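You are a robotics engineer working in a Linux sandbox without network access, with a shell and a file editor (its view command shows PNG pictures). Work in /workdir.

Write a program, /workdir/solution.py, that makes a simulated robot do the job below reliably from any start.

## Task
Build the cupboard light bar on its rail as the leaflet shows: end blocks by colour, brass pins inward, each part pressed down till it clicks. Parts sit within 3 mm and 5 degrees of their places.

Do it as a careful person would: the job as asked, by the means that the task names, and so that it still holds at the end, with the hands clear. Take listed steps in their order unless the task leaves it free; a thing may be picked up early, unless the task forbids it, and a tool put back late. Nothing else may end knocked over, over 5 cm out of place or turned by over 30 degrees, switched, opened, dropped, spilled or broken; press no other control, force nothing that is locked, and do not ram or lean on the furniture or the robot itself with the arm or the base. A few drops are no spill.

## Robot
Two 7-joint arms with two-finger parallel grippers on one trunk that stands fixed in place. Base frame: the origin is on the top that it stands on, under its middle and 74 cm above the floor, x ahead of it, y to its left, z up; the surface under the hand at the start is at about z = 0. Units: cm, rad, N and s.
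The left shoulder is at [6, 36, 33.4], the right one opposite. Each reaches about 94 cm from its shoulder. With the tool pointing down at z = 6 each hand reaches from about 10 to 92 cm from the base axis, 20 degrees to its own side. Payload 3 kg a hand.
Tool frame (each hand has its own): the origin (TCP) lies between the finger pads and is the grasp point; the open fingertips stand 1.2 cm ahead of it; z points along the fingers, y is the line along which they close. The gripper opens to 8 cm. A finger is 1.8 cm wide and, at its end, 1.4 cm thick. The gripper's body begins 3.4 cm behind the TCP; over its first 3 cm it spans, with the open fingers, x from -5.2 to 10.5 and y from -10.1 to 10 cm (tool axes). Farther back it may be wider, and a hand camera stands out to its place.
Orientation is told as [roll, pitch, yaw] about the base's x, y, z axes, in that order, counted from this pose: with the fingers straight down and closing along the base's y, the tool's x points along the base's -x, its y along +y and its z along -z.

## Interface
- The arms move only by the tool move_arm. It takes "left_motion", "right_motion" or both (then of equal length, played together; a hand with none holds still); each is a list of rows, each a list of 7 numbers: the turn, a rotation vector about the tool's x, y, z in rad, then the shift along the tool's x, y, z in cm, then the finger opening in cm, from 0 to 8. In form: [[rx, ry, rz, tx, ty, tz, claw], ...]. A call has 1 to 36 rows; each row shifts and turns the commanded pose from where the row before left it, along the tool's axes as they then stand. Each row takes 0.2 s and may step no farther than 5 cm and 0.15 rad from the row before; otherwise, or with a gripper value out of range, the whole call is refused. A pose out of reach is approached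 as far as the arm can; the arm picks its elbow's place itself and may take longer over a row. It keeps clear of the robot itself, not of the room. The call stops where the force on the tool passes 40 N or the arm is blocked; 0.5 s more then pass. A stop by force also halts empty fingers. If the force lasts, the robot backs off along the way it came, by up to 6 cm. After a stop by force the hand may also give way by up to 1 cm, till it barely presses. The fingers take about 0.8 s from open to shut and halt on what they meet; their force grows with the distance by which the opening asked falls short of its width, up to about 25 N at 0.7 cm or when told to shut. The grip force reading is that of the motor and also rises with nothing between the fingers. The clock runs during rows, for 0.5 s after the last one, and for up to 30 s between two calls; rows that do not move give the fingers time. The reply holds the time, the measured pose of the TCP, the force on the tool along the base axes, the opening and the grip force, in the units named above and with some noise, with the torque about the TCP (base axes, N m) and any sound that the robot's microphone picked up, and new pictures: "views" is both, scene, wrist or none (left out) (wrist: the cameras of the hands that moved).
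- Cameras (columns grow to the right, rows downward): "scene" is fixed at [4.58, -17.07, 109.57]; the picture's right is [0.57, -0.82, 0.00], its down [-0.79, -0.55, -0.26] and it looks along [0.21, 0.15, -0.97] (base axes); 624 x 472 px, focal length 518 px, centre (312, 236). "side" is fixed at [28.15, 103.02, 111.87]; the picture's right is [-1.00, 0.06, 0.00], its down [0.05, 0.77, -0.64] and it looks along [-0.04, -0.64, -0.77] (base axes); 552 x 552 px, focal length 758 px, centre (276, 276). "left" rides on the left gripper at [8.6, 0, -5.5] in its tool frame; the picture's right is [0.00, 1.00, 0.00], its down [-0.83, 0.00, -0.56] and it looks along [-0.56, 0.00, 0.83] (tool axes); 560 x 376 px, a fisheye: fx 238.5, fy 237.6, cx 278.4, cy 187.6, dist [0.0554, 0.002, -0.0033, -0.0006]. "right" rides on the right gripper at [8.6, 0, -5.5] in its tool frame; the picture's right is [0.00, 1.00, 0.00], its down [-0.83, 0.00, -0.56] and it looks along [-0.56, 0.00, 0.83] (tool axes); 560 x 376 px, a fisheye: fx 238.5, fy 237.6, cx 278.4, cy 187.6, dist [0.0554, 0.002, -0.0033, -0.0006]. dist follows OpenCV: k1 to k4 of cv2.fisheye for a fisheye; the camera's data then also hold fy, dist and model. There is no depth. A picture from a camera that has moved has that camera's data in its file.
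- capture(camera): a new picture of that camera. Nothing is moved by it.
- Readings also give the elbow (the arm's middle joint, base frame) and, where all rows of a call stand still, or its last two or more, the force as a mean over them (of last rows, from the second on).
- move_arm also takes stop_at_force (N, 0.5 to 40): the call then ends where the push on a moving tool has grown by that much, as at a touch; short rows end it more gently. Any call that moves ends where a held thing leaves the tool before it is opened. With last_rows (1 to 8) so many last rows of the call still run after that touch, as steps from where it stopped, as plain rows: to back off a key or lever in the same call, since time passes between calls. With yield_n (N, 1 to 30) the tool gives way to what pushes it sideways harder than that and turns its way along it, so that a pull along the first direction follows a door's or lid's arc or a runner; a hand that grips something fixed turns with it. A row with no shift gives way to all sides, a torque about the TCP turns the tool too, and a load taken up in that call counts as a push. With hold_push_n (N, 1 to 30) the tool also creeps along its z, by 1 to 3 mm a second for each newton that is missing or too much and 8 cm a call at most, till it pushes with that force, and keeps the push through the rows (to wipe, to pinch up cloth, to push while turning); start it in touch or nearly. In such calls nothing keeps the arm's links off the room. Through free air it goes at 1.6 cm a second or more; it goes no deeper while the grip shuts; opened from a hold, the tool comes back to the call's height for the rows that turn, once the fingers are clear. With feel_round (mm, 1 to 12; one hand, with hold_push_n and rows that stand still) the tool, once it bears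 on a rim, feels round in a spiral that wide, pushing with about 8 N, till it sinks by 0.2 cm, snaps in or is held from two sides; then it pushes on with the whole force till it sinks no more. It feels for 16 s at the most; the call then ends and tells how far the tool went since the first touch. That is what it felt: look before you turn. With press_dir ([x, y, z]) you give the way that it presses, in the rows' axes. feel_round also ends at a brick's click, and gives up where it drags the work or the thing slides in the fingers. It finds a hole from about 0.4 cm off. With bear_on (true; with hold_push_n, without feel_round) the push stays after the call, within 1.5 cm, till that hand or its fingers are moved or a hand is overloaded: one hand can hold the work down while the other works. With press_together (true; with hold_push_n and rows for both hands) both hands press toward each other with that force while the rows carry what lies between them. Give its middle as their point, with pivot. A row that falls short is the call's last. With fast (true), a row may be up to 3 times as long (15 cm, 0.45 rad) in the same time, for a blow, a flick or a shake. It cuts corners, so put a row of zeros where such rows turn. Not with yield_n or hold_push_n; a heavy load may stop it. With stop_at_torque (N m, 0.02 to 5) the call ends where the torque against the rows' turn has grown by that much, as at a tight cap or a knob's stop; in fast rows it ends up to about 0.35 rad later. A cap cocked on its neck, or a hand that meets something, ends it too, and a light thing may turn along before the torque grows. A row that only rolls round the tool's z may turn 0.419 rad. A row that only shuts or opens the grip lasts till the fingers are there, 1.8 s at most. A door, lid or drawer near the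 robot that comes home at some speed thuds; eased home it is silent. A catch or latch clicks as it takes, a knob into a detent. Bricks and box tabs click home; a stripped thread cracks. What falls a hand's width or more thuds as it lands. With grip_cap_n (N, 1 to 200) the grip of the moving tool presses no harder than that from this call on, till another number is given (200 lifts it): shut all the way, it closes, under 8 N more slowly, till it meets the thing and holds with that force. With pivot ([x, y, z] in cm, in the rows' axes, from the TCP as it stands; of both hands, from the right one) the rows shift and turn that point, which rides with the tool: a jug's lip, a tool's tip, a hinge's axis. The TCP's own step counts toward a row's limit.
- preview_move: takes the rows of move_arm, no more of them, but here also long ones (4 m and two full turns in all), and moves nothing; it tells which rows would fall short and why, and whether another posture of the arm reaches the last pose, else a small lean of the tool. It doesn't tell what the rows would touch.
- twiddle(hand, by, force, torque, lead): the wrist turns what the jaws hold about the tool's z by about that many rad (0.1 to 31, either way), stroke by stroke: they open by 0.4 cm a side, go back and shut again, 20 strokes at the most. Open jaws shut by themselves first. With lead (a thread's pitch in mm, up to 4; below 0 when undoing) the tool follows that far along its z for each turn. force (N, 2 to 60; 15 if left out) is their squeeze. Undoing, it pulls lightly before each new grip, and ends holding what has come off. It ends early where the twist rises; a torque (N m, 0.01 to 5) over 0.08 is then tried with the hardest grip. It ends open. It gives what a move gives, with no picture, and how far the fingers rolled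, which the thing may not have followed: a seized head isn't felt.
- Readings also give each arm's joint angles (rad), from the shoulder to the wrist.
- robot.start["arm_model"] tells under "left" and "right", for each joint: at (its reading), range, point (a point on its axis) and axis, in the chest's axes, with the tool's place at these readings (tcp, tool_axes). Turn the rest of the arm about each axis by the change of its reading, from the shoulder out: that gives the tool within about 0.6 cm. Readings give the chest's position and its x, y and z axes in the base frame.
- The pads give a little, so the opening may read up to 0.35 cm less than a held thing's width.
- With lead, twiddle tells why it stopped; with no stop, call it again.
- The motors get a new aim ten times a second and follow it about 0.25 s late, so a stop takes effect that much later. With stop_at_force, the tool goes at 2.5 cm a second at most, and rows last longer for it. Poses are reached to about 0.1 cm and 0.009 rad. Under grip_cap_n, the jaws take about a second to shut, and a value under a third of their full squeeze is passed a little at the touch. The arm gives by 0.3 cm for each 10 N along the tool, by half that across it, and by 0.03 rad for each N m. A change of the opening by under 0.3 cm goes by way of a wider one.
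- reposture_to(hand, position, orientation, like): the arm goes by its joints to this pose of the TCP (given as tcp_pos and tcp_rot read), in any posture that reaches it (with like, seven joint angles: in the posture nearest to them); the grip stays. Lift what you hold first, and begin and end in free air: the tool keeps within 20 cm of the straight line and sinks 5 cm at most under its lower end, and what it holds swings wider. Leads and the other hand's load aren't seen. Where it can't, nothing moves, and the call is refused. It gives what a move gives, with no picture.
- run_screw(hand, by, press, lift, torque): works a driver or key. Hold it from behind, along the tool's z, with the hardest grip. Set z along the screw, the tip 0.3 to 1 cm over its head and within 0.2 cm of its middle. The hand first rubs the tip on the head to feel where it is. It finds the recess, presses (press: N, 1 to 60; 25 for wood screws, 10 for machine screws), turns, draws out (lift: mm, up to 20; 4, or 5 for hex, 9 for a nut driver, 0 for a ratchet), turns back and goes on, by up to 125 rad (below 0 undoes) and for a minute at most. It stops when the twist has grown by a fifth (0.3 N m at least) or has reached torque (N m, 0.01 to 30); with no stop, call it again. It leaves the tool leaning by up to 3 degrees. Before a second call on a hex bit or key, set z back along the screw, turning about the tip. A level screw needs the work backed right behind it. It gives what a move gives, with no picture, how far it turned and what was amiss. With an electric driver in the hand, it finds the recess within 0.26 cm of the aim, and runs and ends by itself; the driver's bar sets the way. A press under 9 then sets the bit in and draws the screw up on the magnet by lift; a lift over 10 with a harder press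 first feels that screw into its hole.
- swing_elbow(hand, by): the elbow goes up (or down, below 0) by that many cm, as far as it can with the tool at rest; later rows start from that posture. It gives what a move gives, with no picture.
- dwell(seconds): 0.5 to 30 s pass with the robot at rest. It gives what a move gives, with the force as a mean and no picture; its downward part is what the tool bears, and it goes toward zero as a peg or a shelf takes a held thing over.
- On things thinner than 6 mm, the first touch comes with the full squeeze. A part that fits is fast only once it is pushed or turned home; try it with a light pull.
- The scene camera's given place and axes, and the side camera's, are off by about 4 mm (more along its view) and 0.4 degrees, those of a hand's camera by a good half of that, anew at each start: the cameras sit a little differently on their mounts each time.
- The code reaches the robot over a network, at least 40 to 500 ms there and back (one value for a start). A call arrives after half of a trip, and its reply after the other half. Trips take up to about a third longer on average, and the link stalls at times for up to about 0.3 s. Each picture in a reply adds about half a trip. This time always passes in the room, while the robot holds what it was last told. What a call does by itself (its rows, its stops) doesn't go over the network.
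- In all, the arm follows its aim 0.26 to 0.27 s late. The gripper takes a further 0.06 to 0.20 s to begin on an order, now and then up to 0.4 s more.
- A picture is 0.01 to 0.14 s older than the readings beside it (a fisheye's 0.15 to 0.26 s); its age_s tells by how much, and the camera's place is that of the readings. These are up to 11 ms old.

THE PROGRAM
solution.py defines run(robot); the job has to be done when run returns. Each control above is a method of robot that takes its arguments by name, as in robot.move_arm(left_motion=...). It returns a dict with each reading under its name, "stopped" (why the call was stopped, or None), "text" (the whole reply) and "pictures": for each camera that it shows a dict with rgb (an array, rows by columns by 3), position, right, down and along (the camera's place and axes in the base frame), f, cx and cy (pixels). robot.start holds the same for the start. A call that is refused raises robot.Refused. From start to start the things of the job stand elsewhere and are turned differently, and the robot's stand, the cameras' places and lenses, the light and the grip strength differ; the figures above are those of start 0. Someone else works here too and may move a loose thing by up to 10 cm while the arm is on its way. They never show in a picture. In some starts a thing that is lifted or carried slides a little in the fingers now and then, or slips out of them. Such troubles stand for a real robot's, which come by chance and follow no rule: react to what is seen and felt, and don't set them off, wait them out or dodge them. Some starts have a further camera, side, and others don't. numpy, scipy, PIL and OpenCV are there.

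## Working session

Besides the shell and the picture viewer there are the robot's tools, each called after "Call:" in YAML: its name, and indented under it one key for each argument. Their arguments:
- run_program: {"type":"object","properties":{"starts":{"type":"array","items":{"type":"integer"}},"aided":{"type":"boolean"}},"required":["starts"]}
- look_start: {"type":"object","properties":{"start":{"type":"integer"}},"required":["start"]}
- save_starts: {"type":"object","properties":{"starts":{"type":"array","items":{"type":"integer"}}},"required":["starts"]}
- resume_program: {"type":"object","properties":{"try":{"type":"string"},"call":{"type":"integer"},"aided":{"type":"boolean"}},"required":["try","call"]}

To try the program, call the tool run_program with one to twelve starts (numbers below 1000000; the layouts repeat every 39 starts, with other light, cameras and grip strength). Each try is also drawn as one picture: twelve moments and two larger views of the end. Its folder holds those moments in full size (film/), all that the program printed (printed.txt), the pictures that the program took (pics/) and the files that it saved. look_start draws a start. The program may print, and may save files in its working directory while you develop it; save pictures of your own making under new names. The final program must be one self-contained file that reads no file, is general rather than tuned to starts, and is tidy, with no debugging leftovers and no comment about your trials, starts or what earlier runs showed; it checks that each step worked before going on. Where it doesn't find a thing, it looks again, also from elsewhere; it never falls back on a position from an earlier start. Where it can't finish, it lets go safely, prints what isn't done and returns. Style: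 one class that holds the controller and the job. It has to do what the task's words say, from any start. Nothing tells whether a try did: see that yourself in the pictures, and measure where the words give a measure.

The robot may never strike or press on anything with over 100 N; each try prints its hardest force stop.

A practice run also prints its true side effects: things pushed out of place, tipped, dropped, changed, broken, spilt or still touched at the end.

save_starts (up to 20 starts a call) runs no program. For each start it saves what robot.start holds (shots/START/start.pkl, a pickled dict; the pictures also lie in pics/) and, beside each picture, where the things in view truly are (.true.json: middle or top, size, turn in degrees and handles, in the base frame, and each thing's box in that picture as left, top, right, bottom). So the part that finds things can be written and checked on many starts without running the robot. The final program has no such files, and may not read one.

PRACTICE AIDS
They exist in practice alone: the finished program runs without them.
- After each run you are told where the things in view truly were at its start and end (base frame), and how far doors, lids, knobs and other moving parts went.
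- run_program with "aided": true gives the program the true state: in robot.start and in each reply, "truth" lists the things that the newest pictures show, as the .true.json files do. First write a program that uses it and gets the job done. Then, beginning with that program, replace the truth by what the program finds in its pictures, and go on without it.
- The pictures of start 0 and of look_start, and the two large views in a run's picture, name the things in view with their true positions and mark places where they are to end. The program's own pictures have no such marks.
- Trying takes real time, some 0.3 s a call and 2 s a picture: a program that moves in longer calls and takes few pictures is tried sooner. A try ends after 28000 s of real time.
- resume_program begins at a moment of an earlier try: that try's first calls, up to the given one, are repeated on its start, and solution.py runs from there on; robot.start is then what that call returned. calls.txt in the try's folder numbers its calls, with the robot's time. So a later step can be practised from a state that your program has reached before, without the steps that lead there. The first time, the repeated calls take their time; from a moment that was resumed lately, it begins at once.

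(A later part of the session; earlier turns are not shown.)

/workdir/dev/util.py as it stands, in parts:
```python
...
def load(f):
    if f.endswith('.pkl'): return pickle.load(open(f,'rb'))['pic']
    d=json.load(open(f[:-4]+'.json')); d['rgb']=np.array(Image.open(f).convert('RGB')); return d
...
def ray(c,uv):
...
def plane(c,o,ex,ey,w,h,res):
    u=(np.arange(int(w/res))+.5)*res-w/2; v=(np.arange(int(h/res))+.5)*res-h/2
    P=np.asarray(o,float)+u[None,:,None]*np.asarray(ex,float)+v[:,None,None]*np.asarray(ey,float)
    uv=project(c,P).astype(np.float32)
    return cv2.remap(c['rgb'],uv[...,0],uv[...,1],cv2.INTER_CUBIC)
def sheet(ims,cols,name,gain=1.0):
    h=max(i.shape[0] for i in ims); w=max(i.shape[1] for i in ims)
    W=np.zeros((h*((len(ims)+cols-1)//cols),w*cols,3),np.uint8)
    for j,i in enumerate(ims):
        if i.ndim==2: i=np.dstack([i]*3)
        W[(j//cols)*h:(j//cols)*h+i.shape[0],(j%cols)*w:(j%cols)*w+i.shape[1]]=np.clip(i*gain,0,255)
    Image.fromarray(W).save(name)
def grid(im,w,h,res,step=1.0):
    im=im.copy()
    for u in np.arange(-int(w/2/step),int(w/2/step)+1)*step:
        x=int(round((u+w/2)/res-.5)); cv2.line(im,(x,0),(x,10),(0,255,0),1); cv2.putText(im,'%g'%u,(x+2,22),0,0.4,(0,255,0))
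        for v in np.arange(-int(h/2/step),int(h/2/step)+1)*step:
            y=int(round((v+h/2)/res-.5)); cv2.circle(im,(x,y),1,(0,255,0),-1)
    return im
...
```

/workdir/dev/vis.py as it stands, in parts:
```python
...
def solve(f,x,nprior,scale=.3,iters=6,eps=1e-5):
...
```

```bash
cd /workdir; cat dev/kin.py; cat dev/vis.py; cat dev/calib.py
```

```text
import numpy as np
from scipy.spatial.transform import Rotation as Rot
def skew(a): return np.array([[0,-a[2],a[1]],[a[2],0,-a[0]],[-a[1],a[0],0]])
class Arm:
    def __init__(s,start,h):
        m=start['arm_model'][h]; c=np.array(start['chest position']); A=np.array(start['chest axes']).T
        s.at=np.array(m['at']); s.lo,s.hi=np.array(m['range']).T
        s.pt=np.array(m['point'])@A.T+c; s.ax=np.array(m['axis'])@A.T; s.ax/=np.linalg.norm(s.ax,axis=1)[:,None]
        s.p0=A@m['tcp']+c; s.R0=A@np.array(m['tool_axes']).T
    def fk(s,q):
        q=np.atleast_2d(q); n=len(q); R=np.tile(np.eye(3),(n,1,1)); t=np.zeros((n,3)); P=[];A=[]
        for i in range(7):
            P.append(R@s.pt[i]+t); A.append(R@s.ax[i]); K=skew(s.ax[i]); d=(q[:,i]-s.at[i])[:,None,None]
            E=np.eye(3)+np.sin(d)*K+(1-np.cos(d))*(K@K); t=t+(R@(s.pt[i]-E@s.pt[i])[...,None])[...,0]; R=R@E
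        return R@s.p0+t,R@s.R0,np.stack(P,1),np.stack(A,1)
    def ik(s,q,p,R,it=30):
        q=np.atleast_2d(np.array(q,float)).copy()
        for _ in range(it):
            x,X,P,A=s.fk(q); e=np.concatenate([(p-x)/30,Rot.from_matrix(R@X.transpose(0,2,1)).as_rotvec()],1)
            J=np.concatenate([np.cross(A,x[:,None]-P)/30,A],2).transpose(0,2,1)
            dq=(J.transpose(0,2,1)@np.linalg.solve(J@J.transpose(0,2,1)+1e-4*np.eye(6),e[...,None]))[...,0]
            q=np.clip(q+dq/np.maximum(1,abs(dq).max(1,keepdims=True)/.4),s.lo,s.hi)
        return q,np.linalg.norm(e,axis=1)
import numpy as np, cv2
from scipy.spatial.transform import Rotation as Rot
from util import project, ray
UP=np.array([0,0,1.])
R0=np.diag([-1.,1.,-1.])
TINT={'bright':(.58,.58,.58),'dark':(-.58,-.58,-.58),'orange':(.7,0,-.7),'red':(.8,-.4,-.4),'blue':(-.7,0,.7),'any':(0,0,0)}
def line(a,b,n1,n2,tint,tag,crease=True,step=0.2,margin=0.2):
    a,b=np.array(a,float),np.array(b,float); L=np.linalg.norm(b-a); n=max(1,int((L-2*margin)/step+1.013))
    s=np.linspace(margin,L-margin,n) if n>1 else np.array([L/2])
    t=(b-a)/L
    return np.array([[*(a+t*x),*t,*n1,*n2,*TINT[tint],tag,crease] for x in s])
def box(lo,hi,tint,tag,crease=True,step=0.2):
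    out=[]; c=[lo,hi]; E=np.eye(3)
    for ax in range(3):
        i,j=[k for k in range(3) if k!=ax]
        for si in (0,1):
            for sj in (0,1):
                a=np.zeros(3); a[i]=c[si][i]; a[j]=c[sj][j]; b=a.copy(); a[ax]=lo[ax]; b[ax]=hi[ax]
                out.append(line(a,b,E[i]*(2*si-1),E[j]*(2*sj-1),tint,tag,crease,step))
    return np.vstack(out)
def mark(x0,x1,w,z,tint,tag,step=0.2,margin=0.15):
    out=[]
    for a,b,o in (((x0,-w),(x1,-w),(0,-1)),((x0,w),(x1,w),(0,1)),((x0,-w),(x0,w),(-1,0)),((x1,-w),(x1,w),(1,0))):
        out.append(line((*a,z),(*b,z),UP,(o[0]*1e-3,o[1]*1e-3,-1),tint,tag,True,step,margin))
    return np.vstack(out)
def peg(x,r,z0,z1,rt,tag):
    out=[]
    for a in np.arange(12)*np.pi/6:
        o=np.array([np.cos(a),np.sin(a),0]); t=np.cross(UP,o)
        out.append([*(o*r+[x,0,z0]),*t,*o,*-UP,0,0,0,tag,0]); out.append([*(o*rt+[x,0,z1]),*t,*o,*UP,0,0,0,tag+1,0])
    return np.array(out)
G0=dict(lampL=4.95,lampW=1.4,lampH=1.4,stripL=3.4,stripW=.92,stripH=1.42,led=1.3,ledR=.26,linkL=1.4,linkW=.9,linkH=1.4,blkL=2.05,blkW=1.4,blkH=1.4,covL=3.45,covW=1.8,covH=2.3,
 p0=20.2,p1=24.6,pW=1.7,pZ=.51,c0=24.75,c1=25.25,cW=2.2,cH=1.2,wO=2.15,wI=1.9,wH=.85)
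def models(g):
    M={}; B={}
    def solid(k,L,W,H,t,**kw): B[k]=[((-L,-W,0),(L,W,H))]; return box(*B[k][0],t,0,**kw)
    M['lamp']=np.vstack([solid('lamp',g['lampL'],g['lampW'],g['lampH'],'dark',crease=False,step=.35),mark(-g['stripL'],g['stripL'],g['stripW'],g['stripH'],'bright',1)]+[mark(k*g['led']-g['ledR'],k*g['led']+g['ledR'],g['ledR'],g['stripH']+.03,'orange',2,margin=.2) for k in range(-2,3)])
    M['link']=solid('link',g['linkL'],g['linkW'],g['linkH'],'orange',step=.12)
    M['red']=solid('red',g['blkL'],g['blkW'],g['blkH'],'red'); M['blue']=solid('blue',g['blkL'],g['blkW'],g['blkH'],'blue')
    for k,s in (('red',1),('blue',-1)):
        B[k]+= [((-s*1.0-.75,-.75,1.4),(-s*1.0+.75,.75,2.25)),((s*1.35-.25,-.25,1.4),(s*1.35+.25,.25,2.15))]
    B['lamp']+=[((s*4.25-.25,-.25,1.4),(s*4.25+.25,.25,2.15)) for s in (-1,1)]
    c=solid('cover',g['covL'],g['covW'],g['covH'],'any'); M['cover']=c[~((abs(c[:,4])>.5)&(c[:,2]<.1))]
    r=[];B['rail']=[]
    for s,t in ((-1,'red'),(1,'blue')):
        r.append(mark(*sorted((s*g['p0'],s*g['p1'])),g['pW'],g['pZ'],t,1))
        x=sorted((s*g['c0'],s*g['c1'])); b=((x[0],-g['cW'],0),(x[1],g['cW'],g['cH'])); e=box(*b,t,2,crease=False); r.append(e[(e[:,0]*s>g['c0']+.05)]); B['rail'].append(b)
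        y=sorted((s*g['wI'],s*g['wO'])); B['rail'].append(((-g['c0'],y[0],0),(g['c0'],y[1],g['wH'])))
        r.append(line((-g['c0'],s*g['wO'],g['wH']),(g['c0'],s*g['wO'],g['wH']),UP,(0,s,0),'bright',3,False,.5))
        r.append(line((-g['c0'],s*g['wO'],0),(g['c0'],s*g['wO'],0),-UP,(0,s,0),'bright',4,False,.5))
    M['rail']=np.vstack(r)
    return M,B
def T(p,R): 
    M=np.eye(4); M[:3,:3]=R; M[:3,3]=p; return M
def flat(x,y,a,z=0): return T((x,y,z),Rot.from_rotvec([0,0,a]).as_matrix())
def nudge(v): return T(v[:3],Rot.from_rotvec(v[3:6]).as_matrix())
def corrected(pic,v):
    C=T(pic['position'],np.array([pic['right'],pic['down'],pic['along']]).T)@nudge(v)
    d=dict(pic,position=C[:3,3],right=C[:3,0],down=C[:3,1],along=C[:3,2])
    if len(v)>6: d['f']=d['f']*(1+v[6]); d['fy']=d['fy']*(1+v[6])
    return d
def hidden(eye,P,boxes):
    out=np.zeros(len(P),bool)
    for M,bs in boxes:
        e=(eye-M[:3,3])@M[:3,:3]; d=(P-eye)@M[:3,:3]; d=np.where(abs(d)<1e-9,1e-9,d); L=np.linalg.norm(d,axis=1)
        for lo,hi in bs:
            a=(np.array(lo)-e)/d; b=(np.array(hi)-e)/d
            t0=np.minimum(a,b).max(1); t1=np.maximum(a,b).min(1)
            out|=(t0<t1)&(t1>0)&((1-t0)*L>0.12)
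    return out
def hand(read,h):
    M=T(read[h+'_tcp_pos'],Rot.from_euler('xyz',read[h+'_tcp_rot']).as_matrix()@R0); o=read[h+'_opening']/2
    bs=[((-3.4,-10.3,-10),(3.4,10.3,-3.3))]
    for s in (-1,1):
        y=sorted((s*(o-.1),s*(o+1.6))); bs.append(((-1.05,y[0],-1.2),(1.05,y[1],1.35)))
        y=sorted((s*(o+.3),s*(o+3))); bs.append(((-1.3,y[0],-3.6),(1.3,y[1],-.6)))
    return M,bs
def measure(cam,E,M,boxes,reach):
    P=E[:,:3]@M[:3,:3].T+M[:3,3]; eye=np.asarray(cam['position']); v=eye-P; dist=np.linalg.norm(v,axis=1); v/=dist[:,None]
    vl=v@M[:3,:3]; f1=(E[:,6:9]*vl).sum(1); f2=(E[:,9:12]*vl).sum(1)
    sil=(f1>0)!=(f2>0); ok=(sil|((f1>0)&(E[:,16]>0)))
    uv=project(cam,P); h,w=cam['rgb'].shape[:2]
    ok&=(uv[:,0]>5)&(uv[:,0]<w-6)&(uv[:,1]>5)&(uv[:,1]<h-6)&(np.hypot(uv[:,0]-w/2,uv[:,1]-h/2)<w/2-12)&(-v@np.asarray(cam['along'])>.2)
    idx=np.flatnonzero(ok); idx=idx[~hidden(eye,P[idx],boxes)]
    if not len(idx): return None
    E,P,uv,sil,dist,f1,f2=E[idx],P[idx],uv[idx],sil[idx],dist[idx],f1[idx],f2[idx]
    t=project(cam,P+.02*E[:,3:6]@M[:3,:3].T)-uv; t/=np.linalg.norm(t,axis=1)[:,None]+1e-12; n=np.stack([t[:,1],-t[:,0]],1)
    inward=-np.where((f1>0)[:,None],E[:,9:12],E[:,6:9]); flatm=(E[:,8]>.99)&(E[:,11]<-.99)
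    inward[flatm]=-E[flatm,9:12]*[1e3,1e3,0]
    n*=np.sign(((project(cam,P+.02*inward@M[:3,:3].T)-uv)*n).sum(1)+1e-12)[:,None]
    rp=np.clip(reach*cam['f']/dist,1.6,14); K=int(np.ceil(rp.max()*2))+4; s=np.arange(-K,K+1)*.5
    img=cam['rgb'].astype(np.float32); prof=0
    for k in (-1,0,1):
        xy=(uv[:,None]+k*t[:,None]+s[None,:,None]*n[:,None]).astype(np.float32)
        prof=prof+cv2.remap(img,xy[...,0],xy[...,1],cv2.INTER_LINEAR,borderMode=cv2.BORDER_REPLICATE)/3
    from scipy.ndimage import gaussian_filter1d
    g=gaussian_filter1d(prof,1.3,axis=1,order=1,mode='nearest')*2
    tint=E[:,12:15]*sil[:,None]
    S=np.where(abs(tint).sum(1)[:,None]>0,(g*tint[:,None]).sum(2),np.linalg.norm(g,axis=2))
    pk=np.zeros_like(S,bool); pk[:,1:-1]=(S[:,1:-1]>=S[:,:-2])&(S[:,1:-1]>S[:,2:])
    sc=np.where(pk&(abs(s)<=rp[:,None])&(S>2.0),S*np.exp(-(s/rp[:,None])**2),0); j=np.clip(sc.argmax(1),1,len(s)-2); i=np.arange(len(j))
    a,b,c=S[i,j-1],S[i,j],S[i,j+1]; off=s[j]+.25*(a-c)/np.minimum(a-2*b+c,-1e-6)
    found=sc.max(1)>0
    wt=np.clip(b/12,0,1)*np.where(sil,1,.6)
    vl=vl[idx]; m=np.cross(E[:,3:6],vl); m/=np.linalg.norm(m,axis=1)[:,None]; bis=E[:,6:9]+E[:,9:12]
    m*=np.sign((m*bis).sum(1))[:,None]; bev=np.where(sil[:,None],m,bis*.707)-bis; bev[flatm]=0
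    return dict(bev=bev[found],idx=idx[found],n=n[found],uv=(uv+off[:,None]*n)[found],w=wt[found],sil=sil[found],seen=len(idx),S=b[found],dist=dist[found])
def resid(cam,E,M,o,r=0):
    return ((project(cam,(E[o['idx'],:3]+r*o['bev'])@M[:3,:3].T+M[:3,3])-o['uv'])*o['n']).sum(1)
def solve(f,x,nprior,scale=.3,iters=6,eps=1e-5):
    x=np.array(x,float)
    for it in range(iters):
        r=f(x)
        if it%3==0: J=np.stack([(f(x+eps*e)-r)/eps for e in np.eye(len(x))],1)
        w=1/(1+(r/scale)**2)
        if nprior: w[-nprior:]=1
        H=J.T@(J*w[:,None]); x-=np.linalg.solve(H,J.T@(w*r))
    return x,H,r
import sys,pickle
from vis import *; from util import *
from scipy.optimize import least_squares
run='../runs/004_start0/'
D=[pickle.load(open(run+f'cal{k}.pkl','rb')) for k in range(14)]+[pickle.load(open(run+'closed.pkl','rb')),pickle.load(open(run+'pre.pkl','rb'))]
KIND={'light rail':'rail','lamp module':'lamp','power block':'red','sensor block':'blue','link piece':'link','opal cover':'cover'}
objs=[(KIND[t['name']],[*t['centre'][:2],np.radians(t['yaw'])]) for t in truth(0)]
g=dict(G0,z=0,px=0,**{'b_'+k:.05 for k in ('rail','lamp','red','blue','link','cover')}); free=sys.argv[1].split(',') if len(sys.argv)>1 and sys.argv[1]!='-' else []
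if free==['all']: free=[k for k in g if k not in('wI',)+tuple(sys.argv[2].split(','))]
x=np.r_[np.zeros(7),np.concatenate([o[1] for o in objs]),[g[k] for k in free]]
x0=x.copy(); n=len(objs)
M0,_=models(g)
# linear dependence of the samples on the dimensions
dM={}
for k in free:
    M1,_=models(dict(g,**{k:g[k]+1e-5})); 
    dM[k]={m:(M1[m][:,:3]-M0[m][:,:3])/1e-5 if M1[m].shape==M0[m].shape else print('shape',k,m) for m in M0}
def G(x,k): return x[7+3*n+free.index(k)] if k in free else g[k]
def unpack(x):
    M={m:M0[m].copy() for m in M0}
    for k,v in zip(free,x[7+3*n:]):
        for m in M: 
            if dM[k][m] is not None: M[m][:,:3]+=dM[k][m]*(v-g[k])
    return [corrected(d['pic'],x[:7]) for d in D],[flat(*x[7+3*i:10+3*i],G(x,'z')) for i in range(n)],M
for reach in (.5,.3,.15,.1,.1):
    cams,Ts,M=unpack(x); _,B=models(dict(g,**dict(zip(free,x[7+3*n:])))); obs=[]
    for ci,(c,d) in enumerate(zip(cams,D)):
        boxes=[hand(d['read'],'right')]+[(Ts[i],B[o[0]]) for i,o in enumerate(objs)]
        for i,o in enumerate(objs):
            if np.linalg.norm(Ts[i][:3,3]-c['position'])>35 and o[0]!='rail': continue
            m=measure(c,M[o[0]],Ts[i],boxes,reach)
            if m and len(m['idx'])>5: obs.append((ci,i,m))
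    def f(x):
        cams,Ts,M=unpack(x)
        return np.concatenate([(resid(cams[ci],M[objs[i][0]],Ts[i],m,G(x,'b_'+objs[i][0]))+G(x,'px')*m['sil'])*m['w']*(m['dist']<30) for ci,i,m in obs]+[(x-x0)*np.r_[[1]*6,1000,[.1]*(3*n),[1.]*len(free)]])
    x,H,r=solve(f,x,len(x),.3 if reach<.2 else 1)
    print(reach,np.round(x[:7],4),'med',np.median(abs(r[r!=0])))
for i,o in enumerate(objs): print(o[0],np.round(x[7+3*i:9+3*i]-o[1][:2],2),np.round(np.degrees(x[9+3*i]-o[1][2]),1),end='; ')
print(); print({k:round(float(v),3) for k,v in zip(free,x[7+3*n:])})
cams,Ts,M=unpack(x)
st={}
for ci,i,m in obs:
    E=M[objs[i][0]]; r=resid(cams[ci],E,Ts[i],m,G(x,'b_'+objs[i][0]))+G(x,'px')*m['sil']
    for e,rr,s,S,dd in zip(E[m['idx']],r,m['sil'],m['S'],m['dist']):
        if dd<30: st.setdefault((objs[i][0],int(e[15]),bool(s),bool(e[2]<.05)),[]).append((rr,S))
for k in sorted(st):
    a=np.array(st[k]); print(k,len(a),'bias %.2f mad %.2f S %.0f'%(np.median(a[:,0]),np.median(abs(a[:,0]-np.median(a[:,0]))),np.median(a[:,1])))
# per picture offset
for ci in range(len(D)):
    def f(v): 
        c=dict(cams[ci],position=cams[ci]['position']+v)
        return np.concatenate([resid(c,M[objs[i][0]],Ts[i],m,G(x,'b_'+objs[i][0]))*m['w']*(m['dist']<30) for cj,i,m in obs if cj==ci])
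    print(ci,np.round(least_squares(f,np.zeros(3),loss='cauchy',f_scale=.3).x,3),end=' ')
```

View /workdir/start0/pics/000_scene.png

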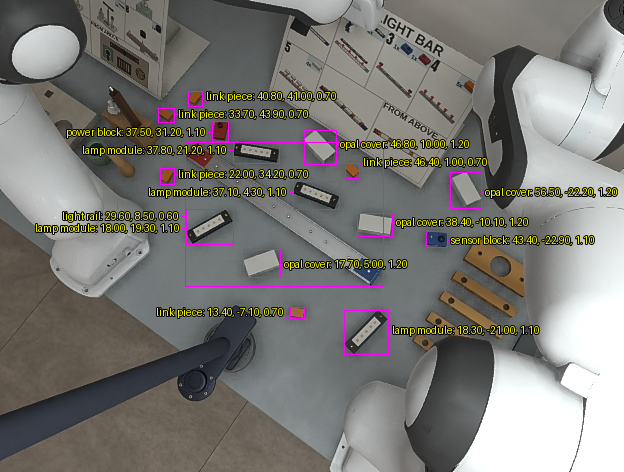

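```bash
cd /workdir/dev; cat > /tmp/h.py <<'E'
import sys; sys.path.insert(0,'/workdir/dev')
from util import *
ims=[]
for k in range(4):
    d=pickle.load(open(f'/workdir/runs/007_start0/hand{k}.pkl','rb')); c=d['pic']; r=d['read']
    p=np.array(r['right_tcp_pos']); print(p,r['right_tcp_rot'],c['position'])
    im=plane(c,p+[0,0,8],[-1,0,0],[0,0,-1],32,26,0.05)
    ims.append(grid(im,32,26,0.05,2))
sheet(ims,2,'a.png',1.3)
E
python3 /tmp/h.py
```

```text
[42.11 -5.03 25.  ] [0.0, 0.0, 0.0] [42.05 33.87 24.8 ]
[42.01 -5.01 24.93] [0.003, 0.002, 1.571] [42.04 33.87 24.8 ]
[42.03 -4.96 25.01] [0.0, -0.002, -3.139] [42.05 33.87 24.8 ]
[42.01 -5.03 24.96] [0.0, 0.0, 0.003] [41.71 55.05 42.79]
```

View /workdir/dev/a.png

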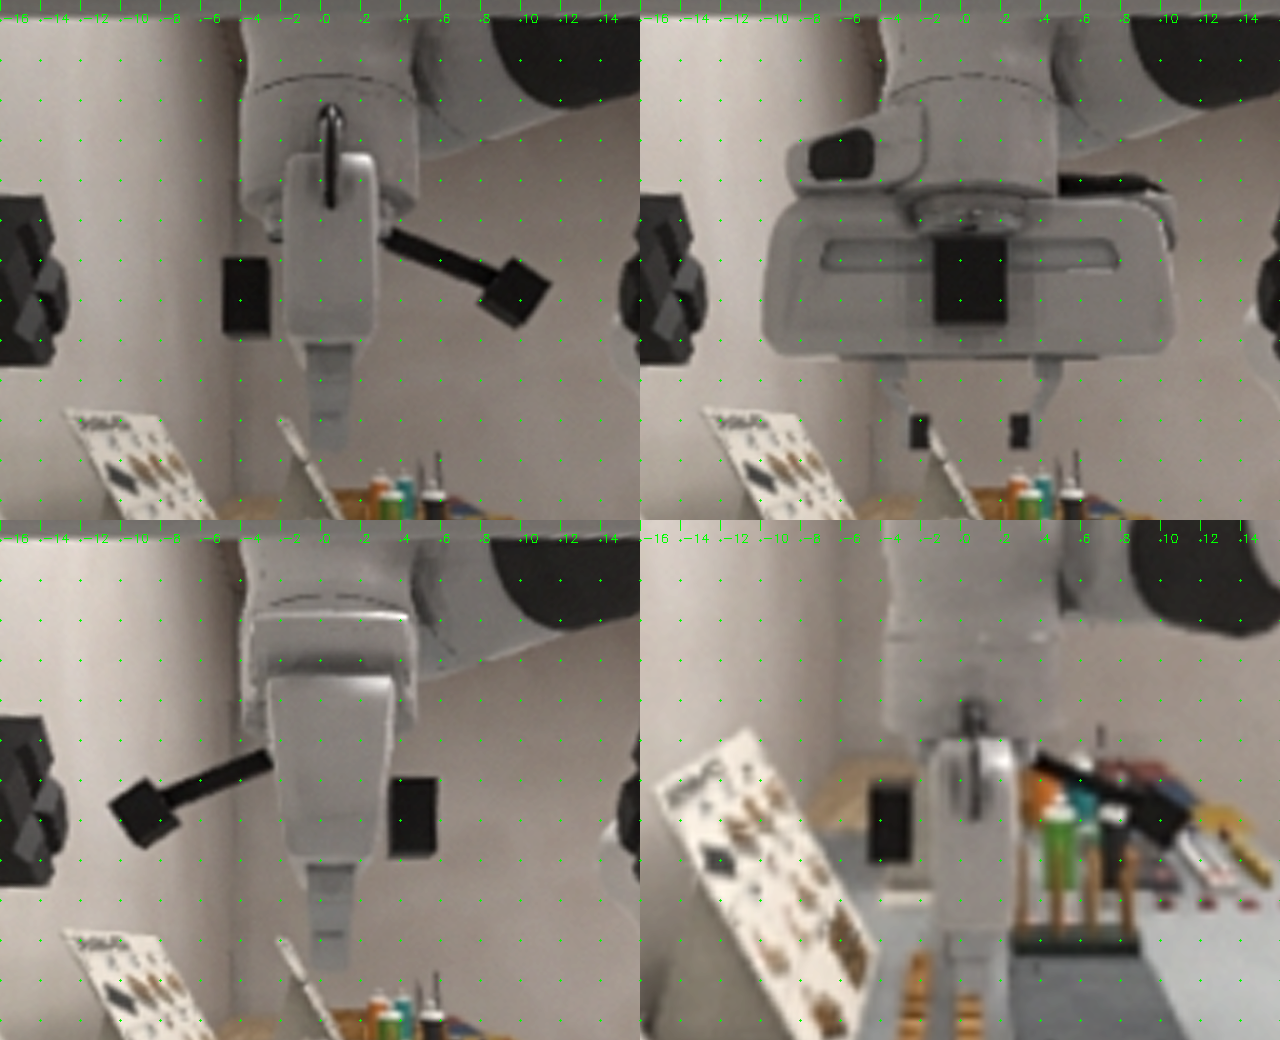

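```bash
cd /workdir/dev; ls ../runs/003_start0 ../runs/006_start0 ../runs/006_start23; cat > /tmp/h.py <<'E'
import sys; sys.path.insert(0,'/workdir/dev')
from util import *
ims=[]
for f in ['003_start0/leaf0','003_start0/leaf1','003_start0/leaf2','003_start0/leafb0','003_start0/leafb1','003_start0/leafb2']:
    c=load(f'/workdir/runs/{f}.pkl'); print(f,c['position'],c['along']); ims.append(c['rgb'])
sheet(ims,3,'a.png',1.2)
print(json.dumps(json.load(open('/workdir/shots/0/pics/000_scene.true.json')))[:1500])
E
python3 /tmp/h.py
```

```text
../runs/003_start0:
calls.txt
film
film.png
leaf0.pkl
leaf1.pkl
leaf2.pkl
leafb0.pkl
leafb1.pkl
leafb2.pkl
part0.pkl
part1.pkl
part2.pkl
part3.pkl
part4.pkl
part5.pkl
part6.pkl
pics
printed.txt
solution.py

../runs/006_start0:
calls.txt
film
film.png
pics
printed.txt
scene.pkl
solution.py
sv0.pkl
sv1.pkl
sv2.pkl
sv3.pkl
sv4.pkl
sv5.pkl
sv6.pkl
sv7.pkl
sv8.pkl
sv9.pkl

../runs/006_start23:
calls.txt
film
film.png
pics
printed.txt
scene.pkl
solution.py
sv0.pkl
sv1.pkl
sv2.pkl
sv3.pkl
sv4.pkl
sv5.pkl
sv6.pkl
sv7.pkl
sv8.pkl
sv9.pkl
003_start0/leaf0 [40.51 21.94 27.3 ] [ 0.7465  0.0035 -0.6654]
003_start0/leaf1 [40.13 10.12 26.9 ] [ 7.544e-01 -7.000e-04 -6.564e-01]
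003_start0/leaf2 [40.31 -1.97 27.15] [ 7.466e-01  6.000e-04 -6.653e-01]
003_start0/leafb0 [36.54 -1.97 17.67] [ 0.7155  0.0013 -0.6986]
003_start0/leafb1 [36.55  9.93 17.75] [ 0.7136  0.0049 -0.7006]
003_start0/leafb2 [36.85 22.1  17.58] [ 7.146e-01 -7.000e-04 -6.996e-01]
{"time_s": 0.0, "things": [{"name": "light rail", "centre": [29.6, 8.5, 0.6], "size": [50.5, 4.4, 1.2], "yaw": -91.0, "tilt": 0, "foot_top_z": [0.0, 1.2], "box": [185, 142, 383, 286]}, {"name": "lamp module", "centre": [37.8, 21.2, 1.1], "size": [9.9, 2.8, 2.1], "yaw": 114.0, "tilt": 0, "foot_top_z": [0.0, 2.1], "box": [233, 142, 279, 163]}, {"name": "lamp module", "centre": [18.0, 19.3, 1.1], "size": [9.9, 2.8, 2.1], "yaw": 155.0, "tilt": 0, "foot_top_z": [0.0, 2.1], "box": [186, 209, 233, 244]}, {"name": "lamp module", "centre": [37.1, 4.3, 1.1], "size": [9.9, 2.8, 2.1], "yaw": -78.0, "tilt": 0, "foot_top_z": [0.0, 2.1], "box": [293, 181, 339, 209]}, {"name": "lamp module", "centre": [18.3, -21.0, 1.1], "size": [9.9, 2.8, 2.1], "yaw": 169.0, "tilt": 0, "foot_top_z": [0.0, 2.1], "box": [344, 310, 388, 354]}, {"name": "power block", "centre": [37.5, 31.2, 1.1], "size": [4.1, 2.8, 2.2], "yaw": -154.0, "tilt": 0, "foot_top_z": [0.0, 2.2], "box": [212, 121, 228, 141]}, {"name": "sensor block", "centre": [43.4, -22.9, 1.1], "size": [4.1, 2.8, 2.1], "yaw": -64.0, "tilt": 0, "foot_top_z": [0.0, 2.1], "box": [426, 231, 447, 247]}, {"name": "link piece", "centre": [22.0, 34.2, 0.7], "size": [2.8, 1.8, 1.4], "yaw": -172.0, "tilt": 0, "foot_top_z": [0.0, 1.4], "box": [160, 168, 174, 184]}, {"name": "link piece", "centre": [33.7, 43.9, 0.7], "size": [2.8, 1.8, 1.4], "yaw": 90.0, "tilt": 0, "foot_top_z": [0.0, 1.4], "box": [158, 108, 174, 122]}, {"name": "link piece", "centre": [13.4, -7
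```

View /workdir/dev/a.png

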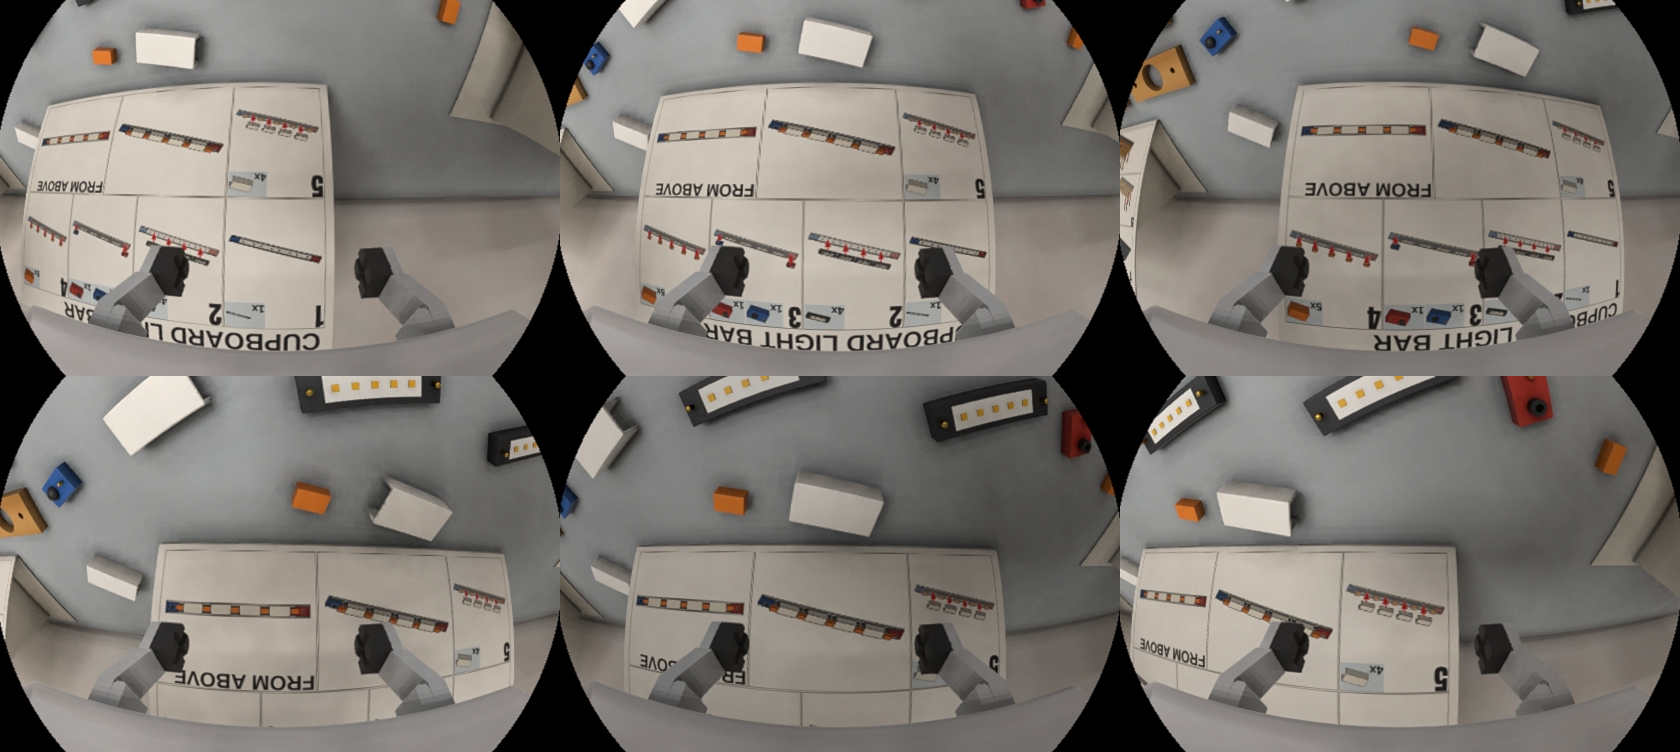

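View /workdir/start0/pics/000_side.png

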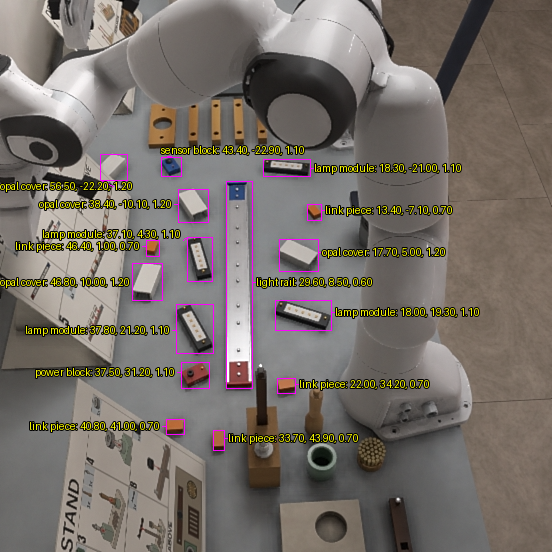

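```bash
cd /workdir/dev; cat > /tmp/h.py <<'E'
import sys; sys.path.insert(0,'/workdir/dev')
from util import *
C=[load(f'/workdir/runs/003_start0/{f}.pkl') for f in ['leaf0','leaf1','leaf2','leafb0','leafb1','leafb2']]
def tri(obs):
    A=0;b=0
    for i,uv in obs:
        r=ray(C[i],uv); r/=np.linalg.norm(r); M=np.eye(3)-np.outer(r,r); A=A+M; b=b+M@C[i]['position']
    return np.linalg.solve(A,b).round(1)
print(tri([(0,(225,197)),(1,(345,200)),(2,(440,200))]))
print(tri([(0,(235,87)),(1,(350,88)),(2,(425,97))]))
print(tri([(0,(326,85)),(1,(417,95)),(2,(479,105))]))
print(tri([(0,(50,105)),(1,(101,95)),(2,(178,86))]))
print(tri([(0,(225,325)),(1,(342,325)),(2,(443,320))]))
ims=[load(f'/workdir/runs/006_start0/sv{k}.pkl')['rgb'] for k in range(10)]+[load(f'/workdir/runs/006_start0/scene.pkl')['rgb'][:376,:560]]
sheet(ims,3,'a.png',1.2)
for k in range(10): c=load(f'/workdir/runs/006_start0/sv{k}.pkl'); print(k,c['position'],c['along'])
E
python3 /tmp/h.py
```

```text
[59.  16.7 12.3]
[51.9 17.4  1.4]
[52.3 27.8  0.4]
[ 51.7 -14.5  -0.3]
[65.8 16.6 23.8]
0 [53.65 45.92 37.42] [ 0.2833 -0.4878 -0.8258]
1 [58.49 22.95 37.44] [ 0.0969 -0.5541 -0.8267]
2 [33.44 19.01 37.49] [ 0.4292 -0.3584 -0.8291]
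3 [17.75 17.97 37.45] [ 0.276  -0.4856 -0.8295]
4 [29.43 40.54 37.4 ] [ 0.5616 -0.0009 -0.8274]
5 [ 53.72 -28.93  37.36] [ 0.2782  0.4912 -0.8254]
6 [58.48 -5.95 37.32] [ 0.0978  0.5574 -0.8244]
7 [33.48 -2.1  37.36] [ 0.4258  0.3646 -0.8281]
8 [17.67 -0.87 37.35] [ 0.2808  0.486  -0.8277]
9 [ 29.42 -23.5   37.37] [ 0.5598  0.0015 -0.8285]
```

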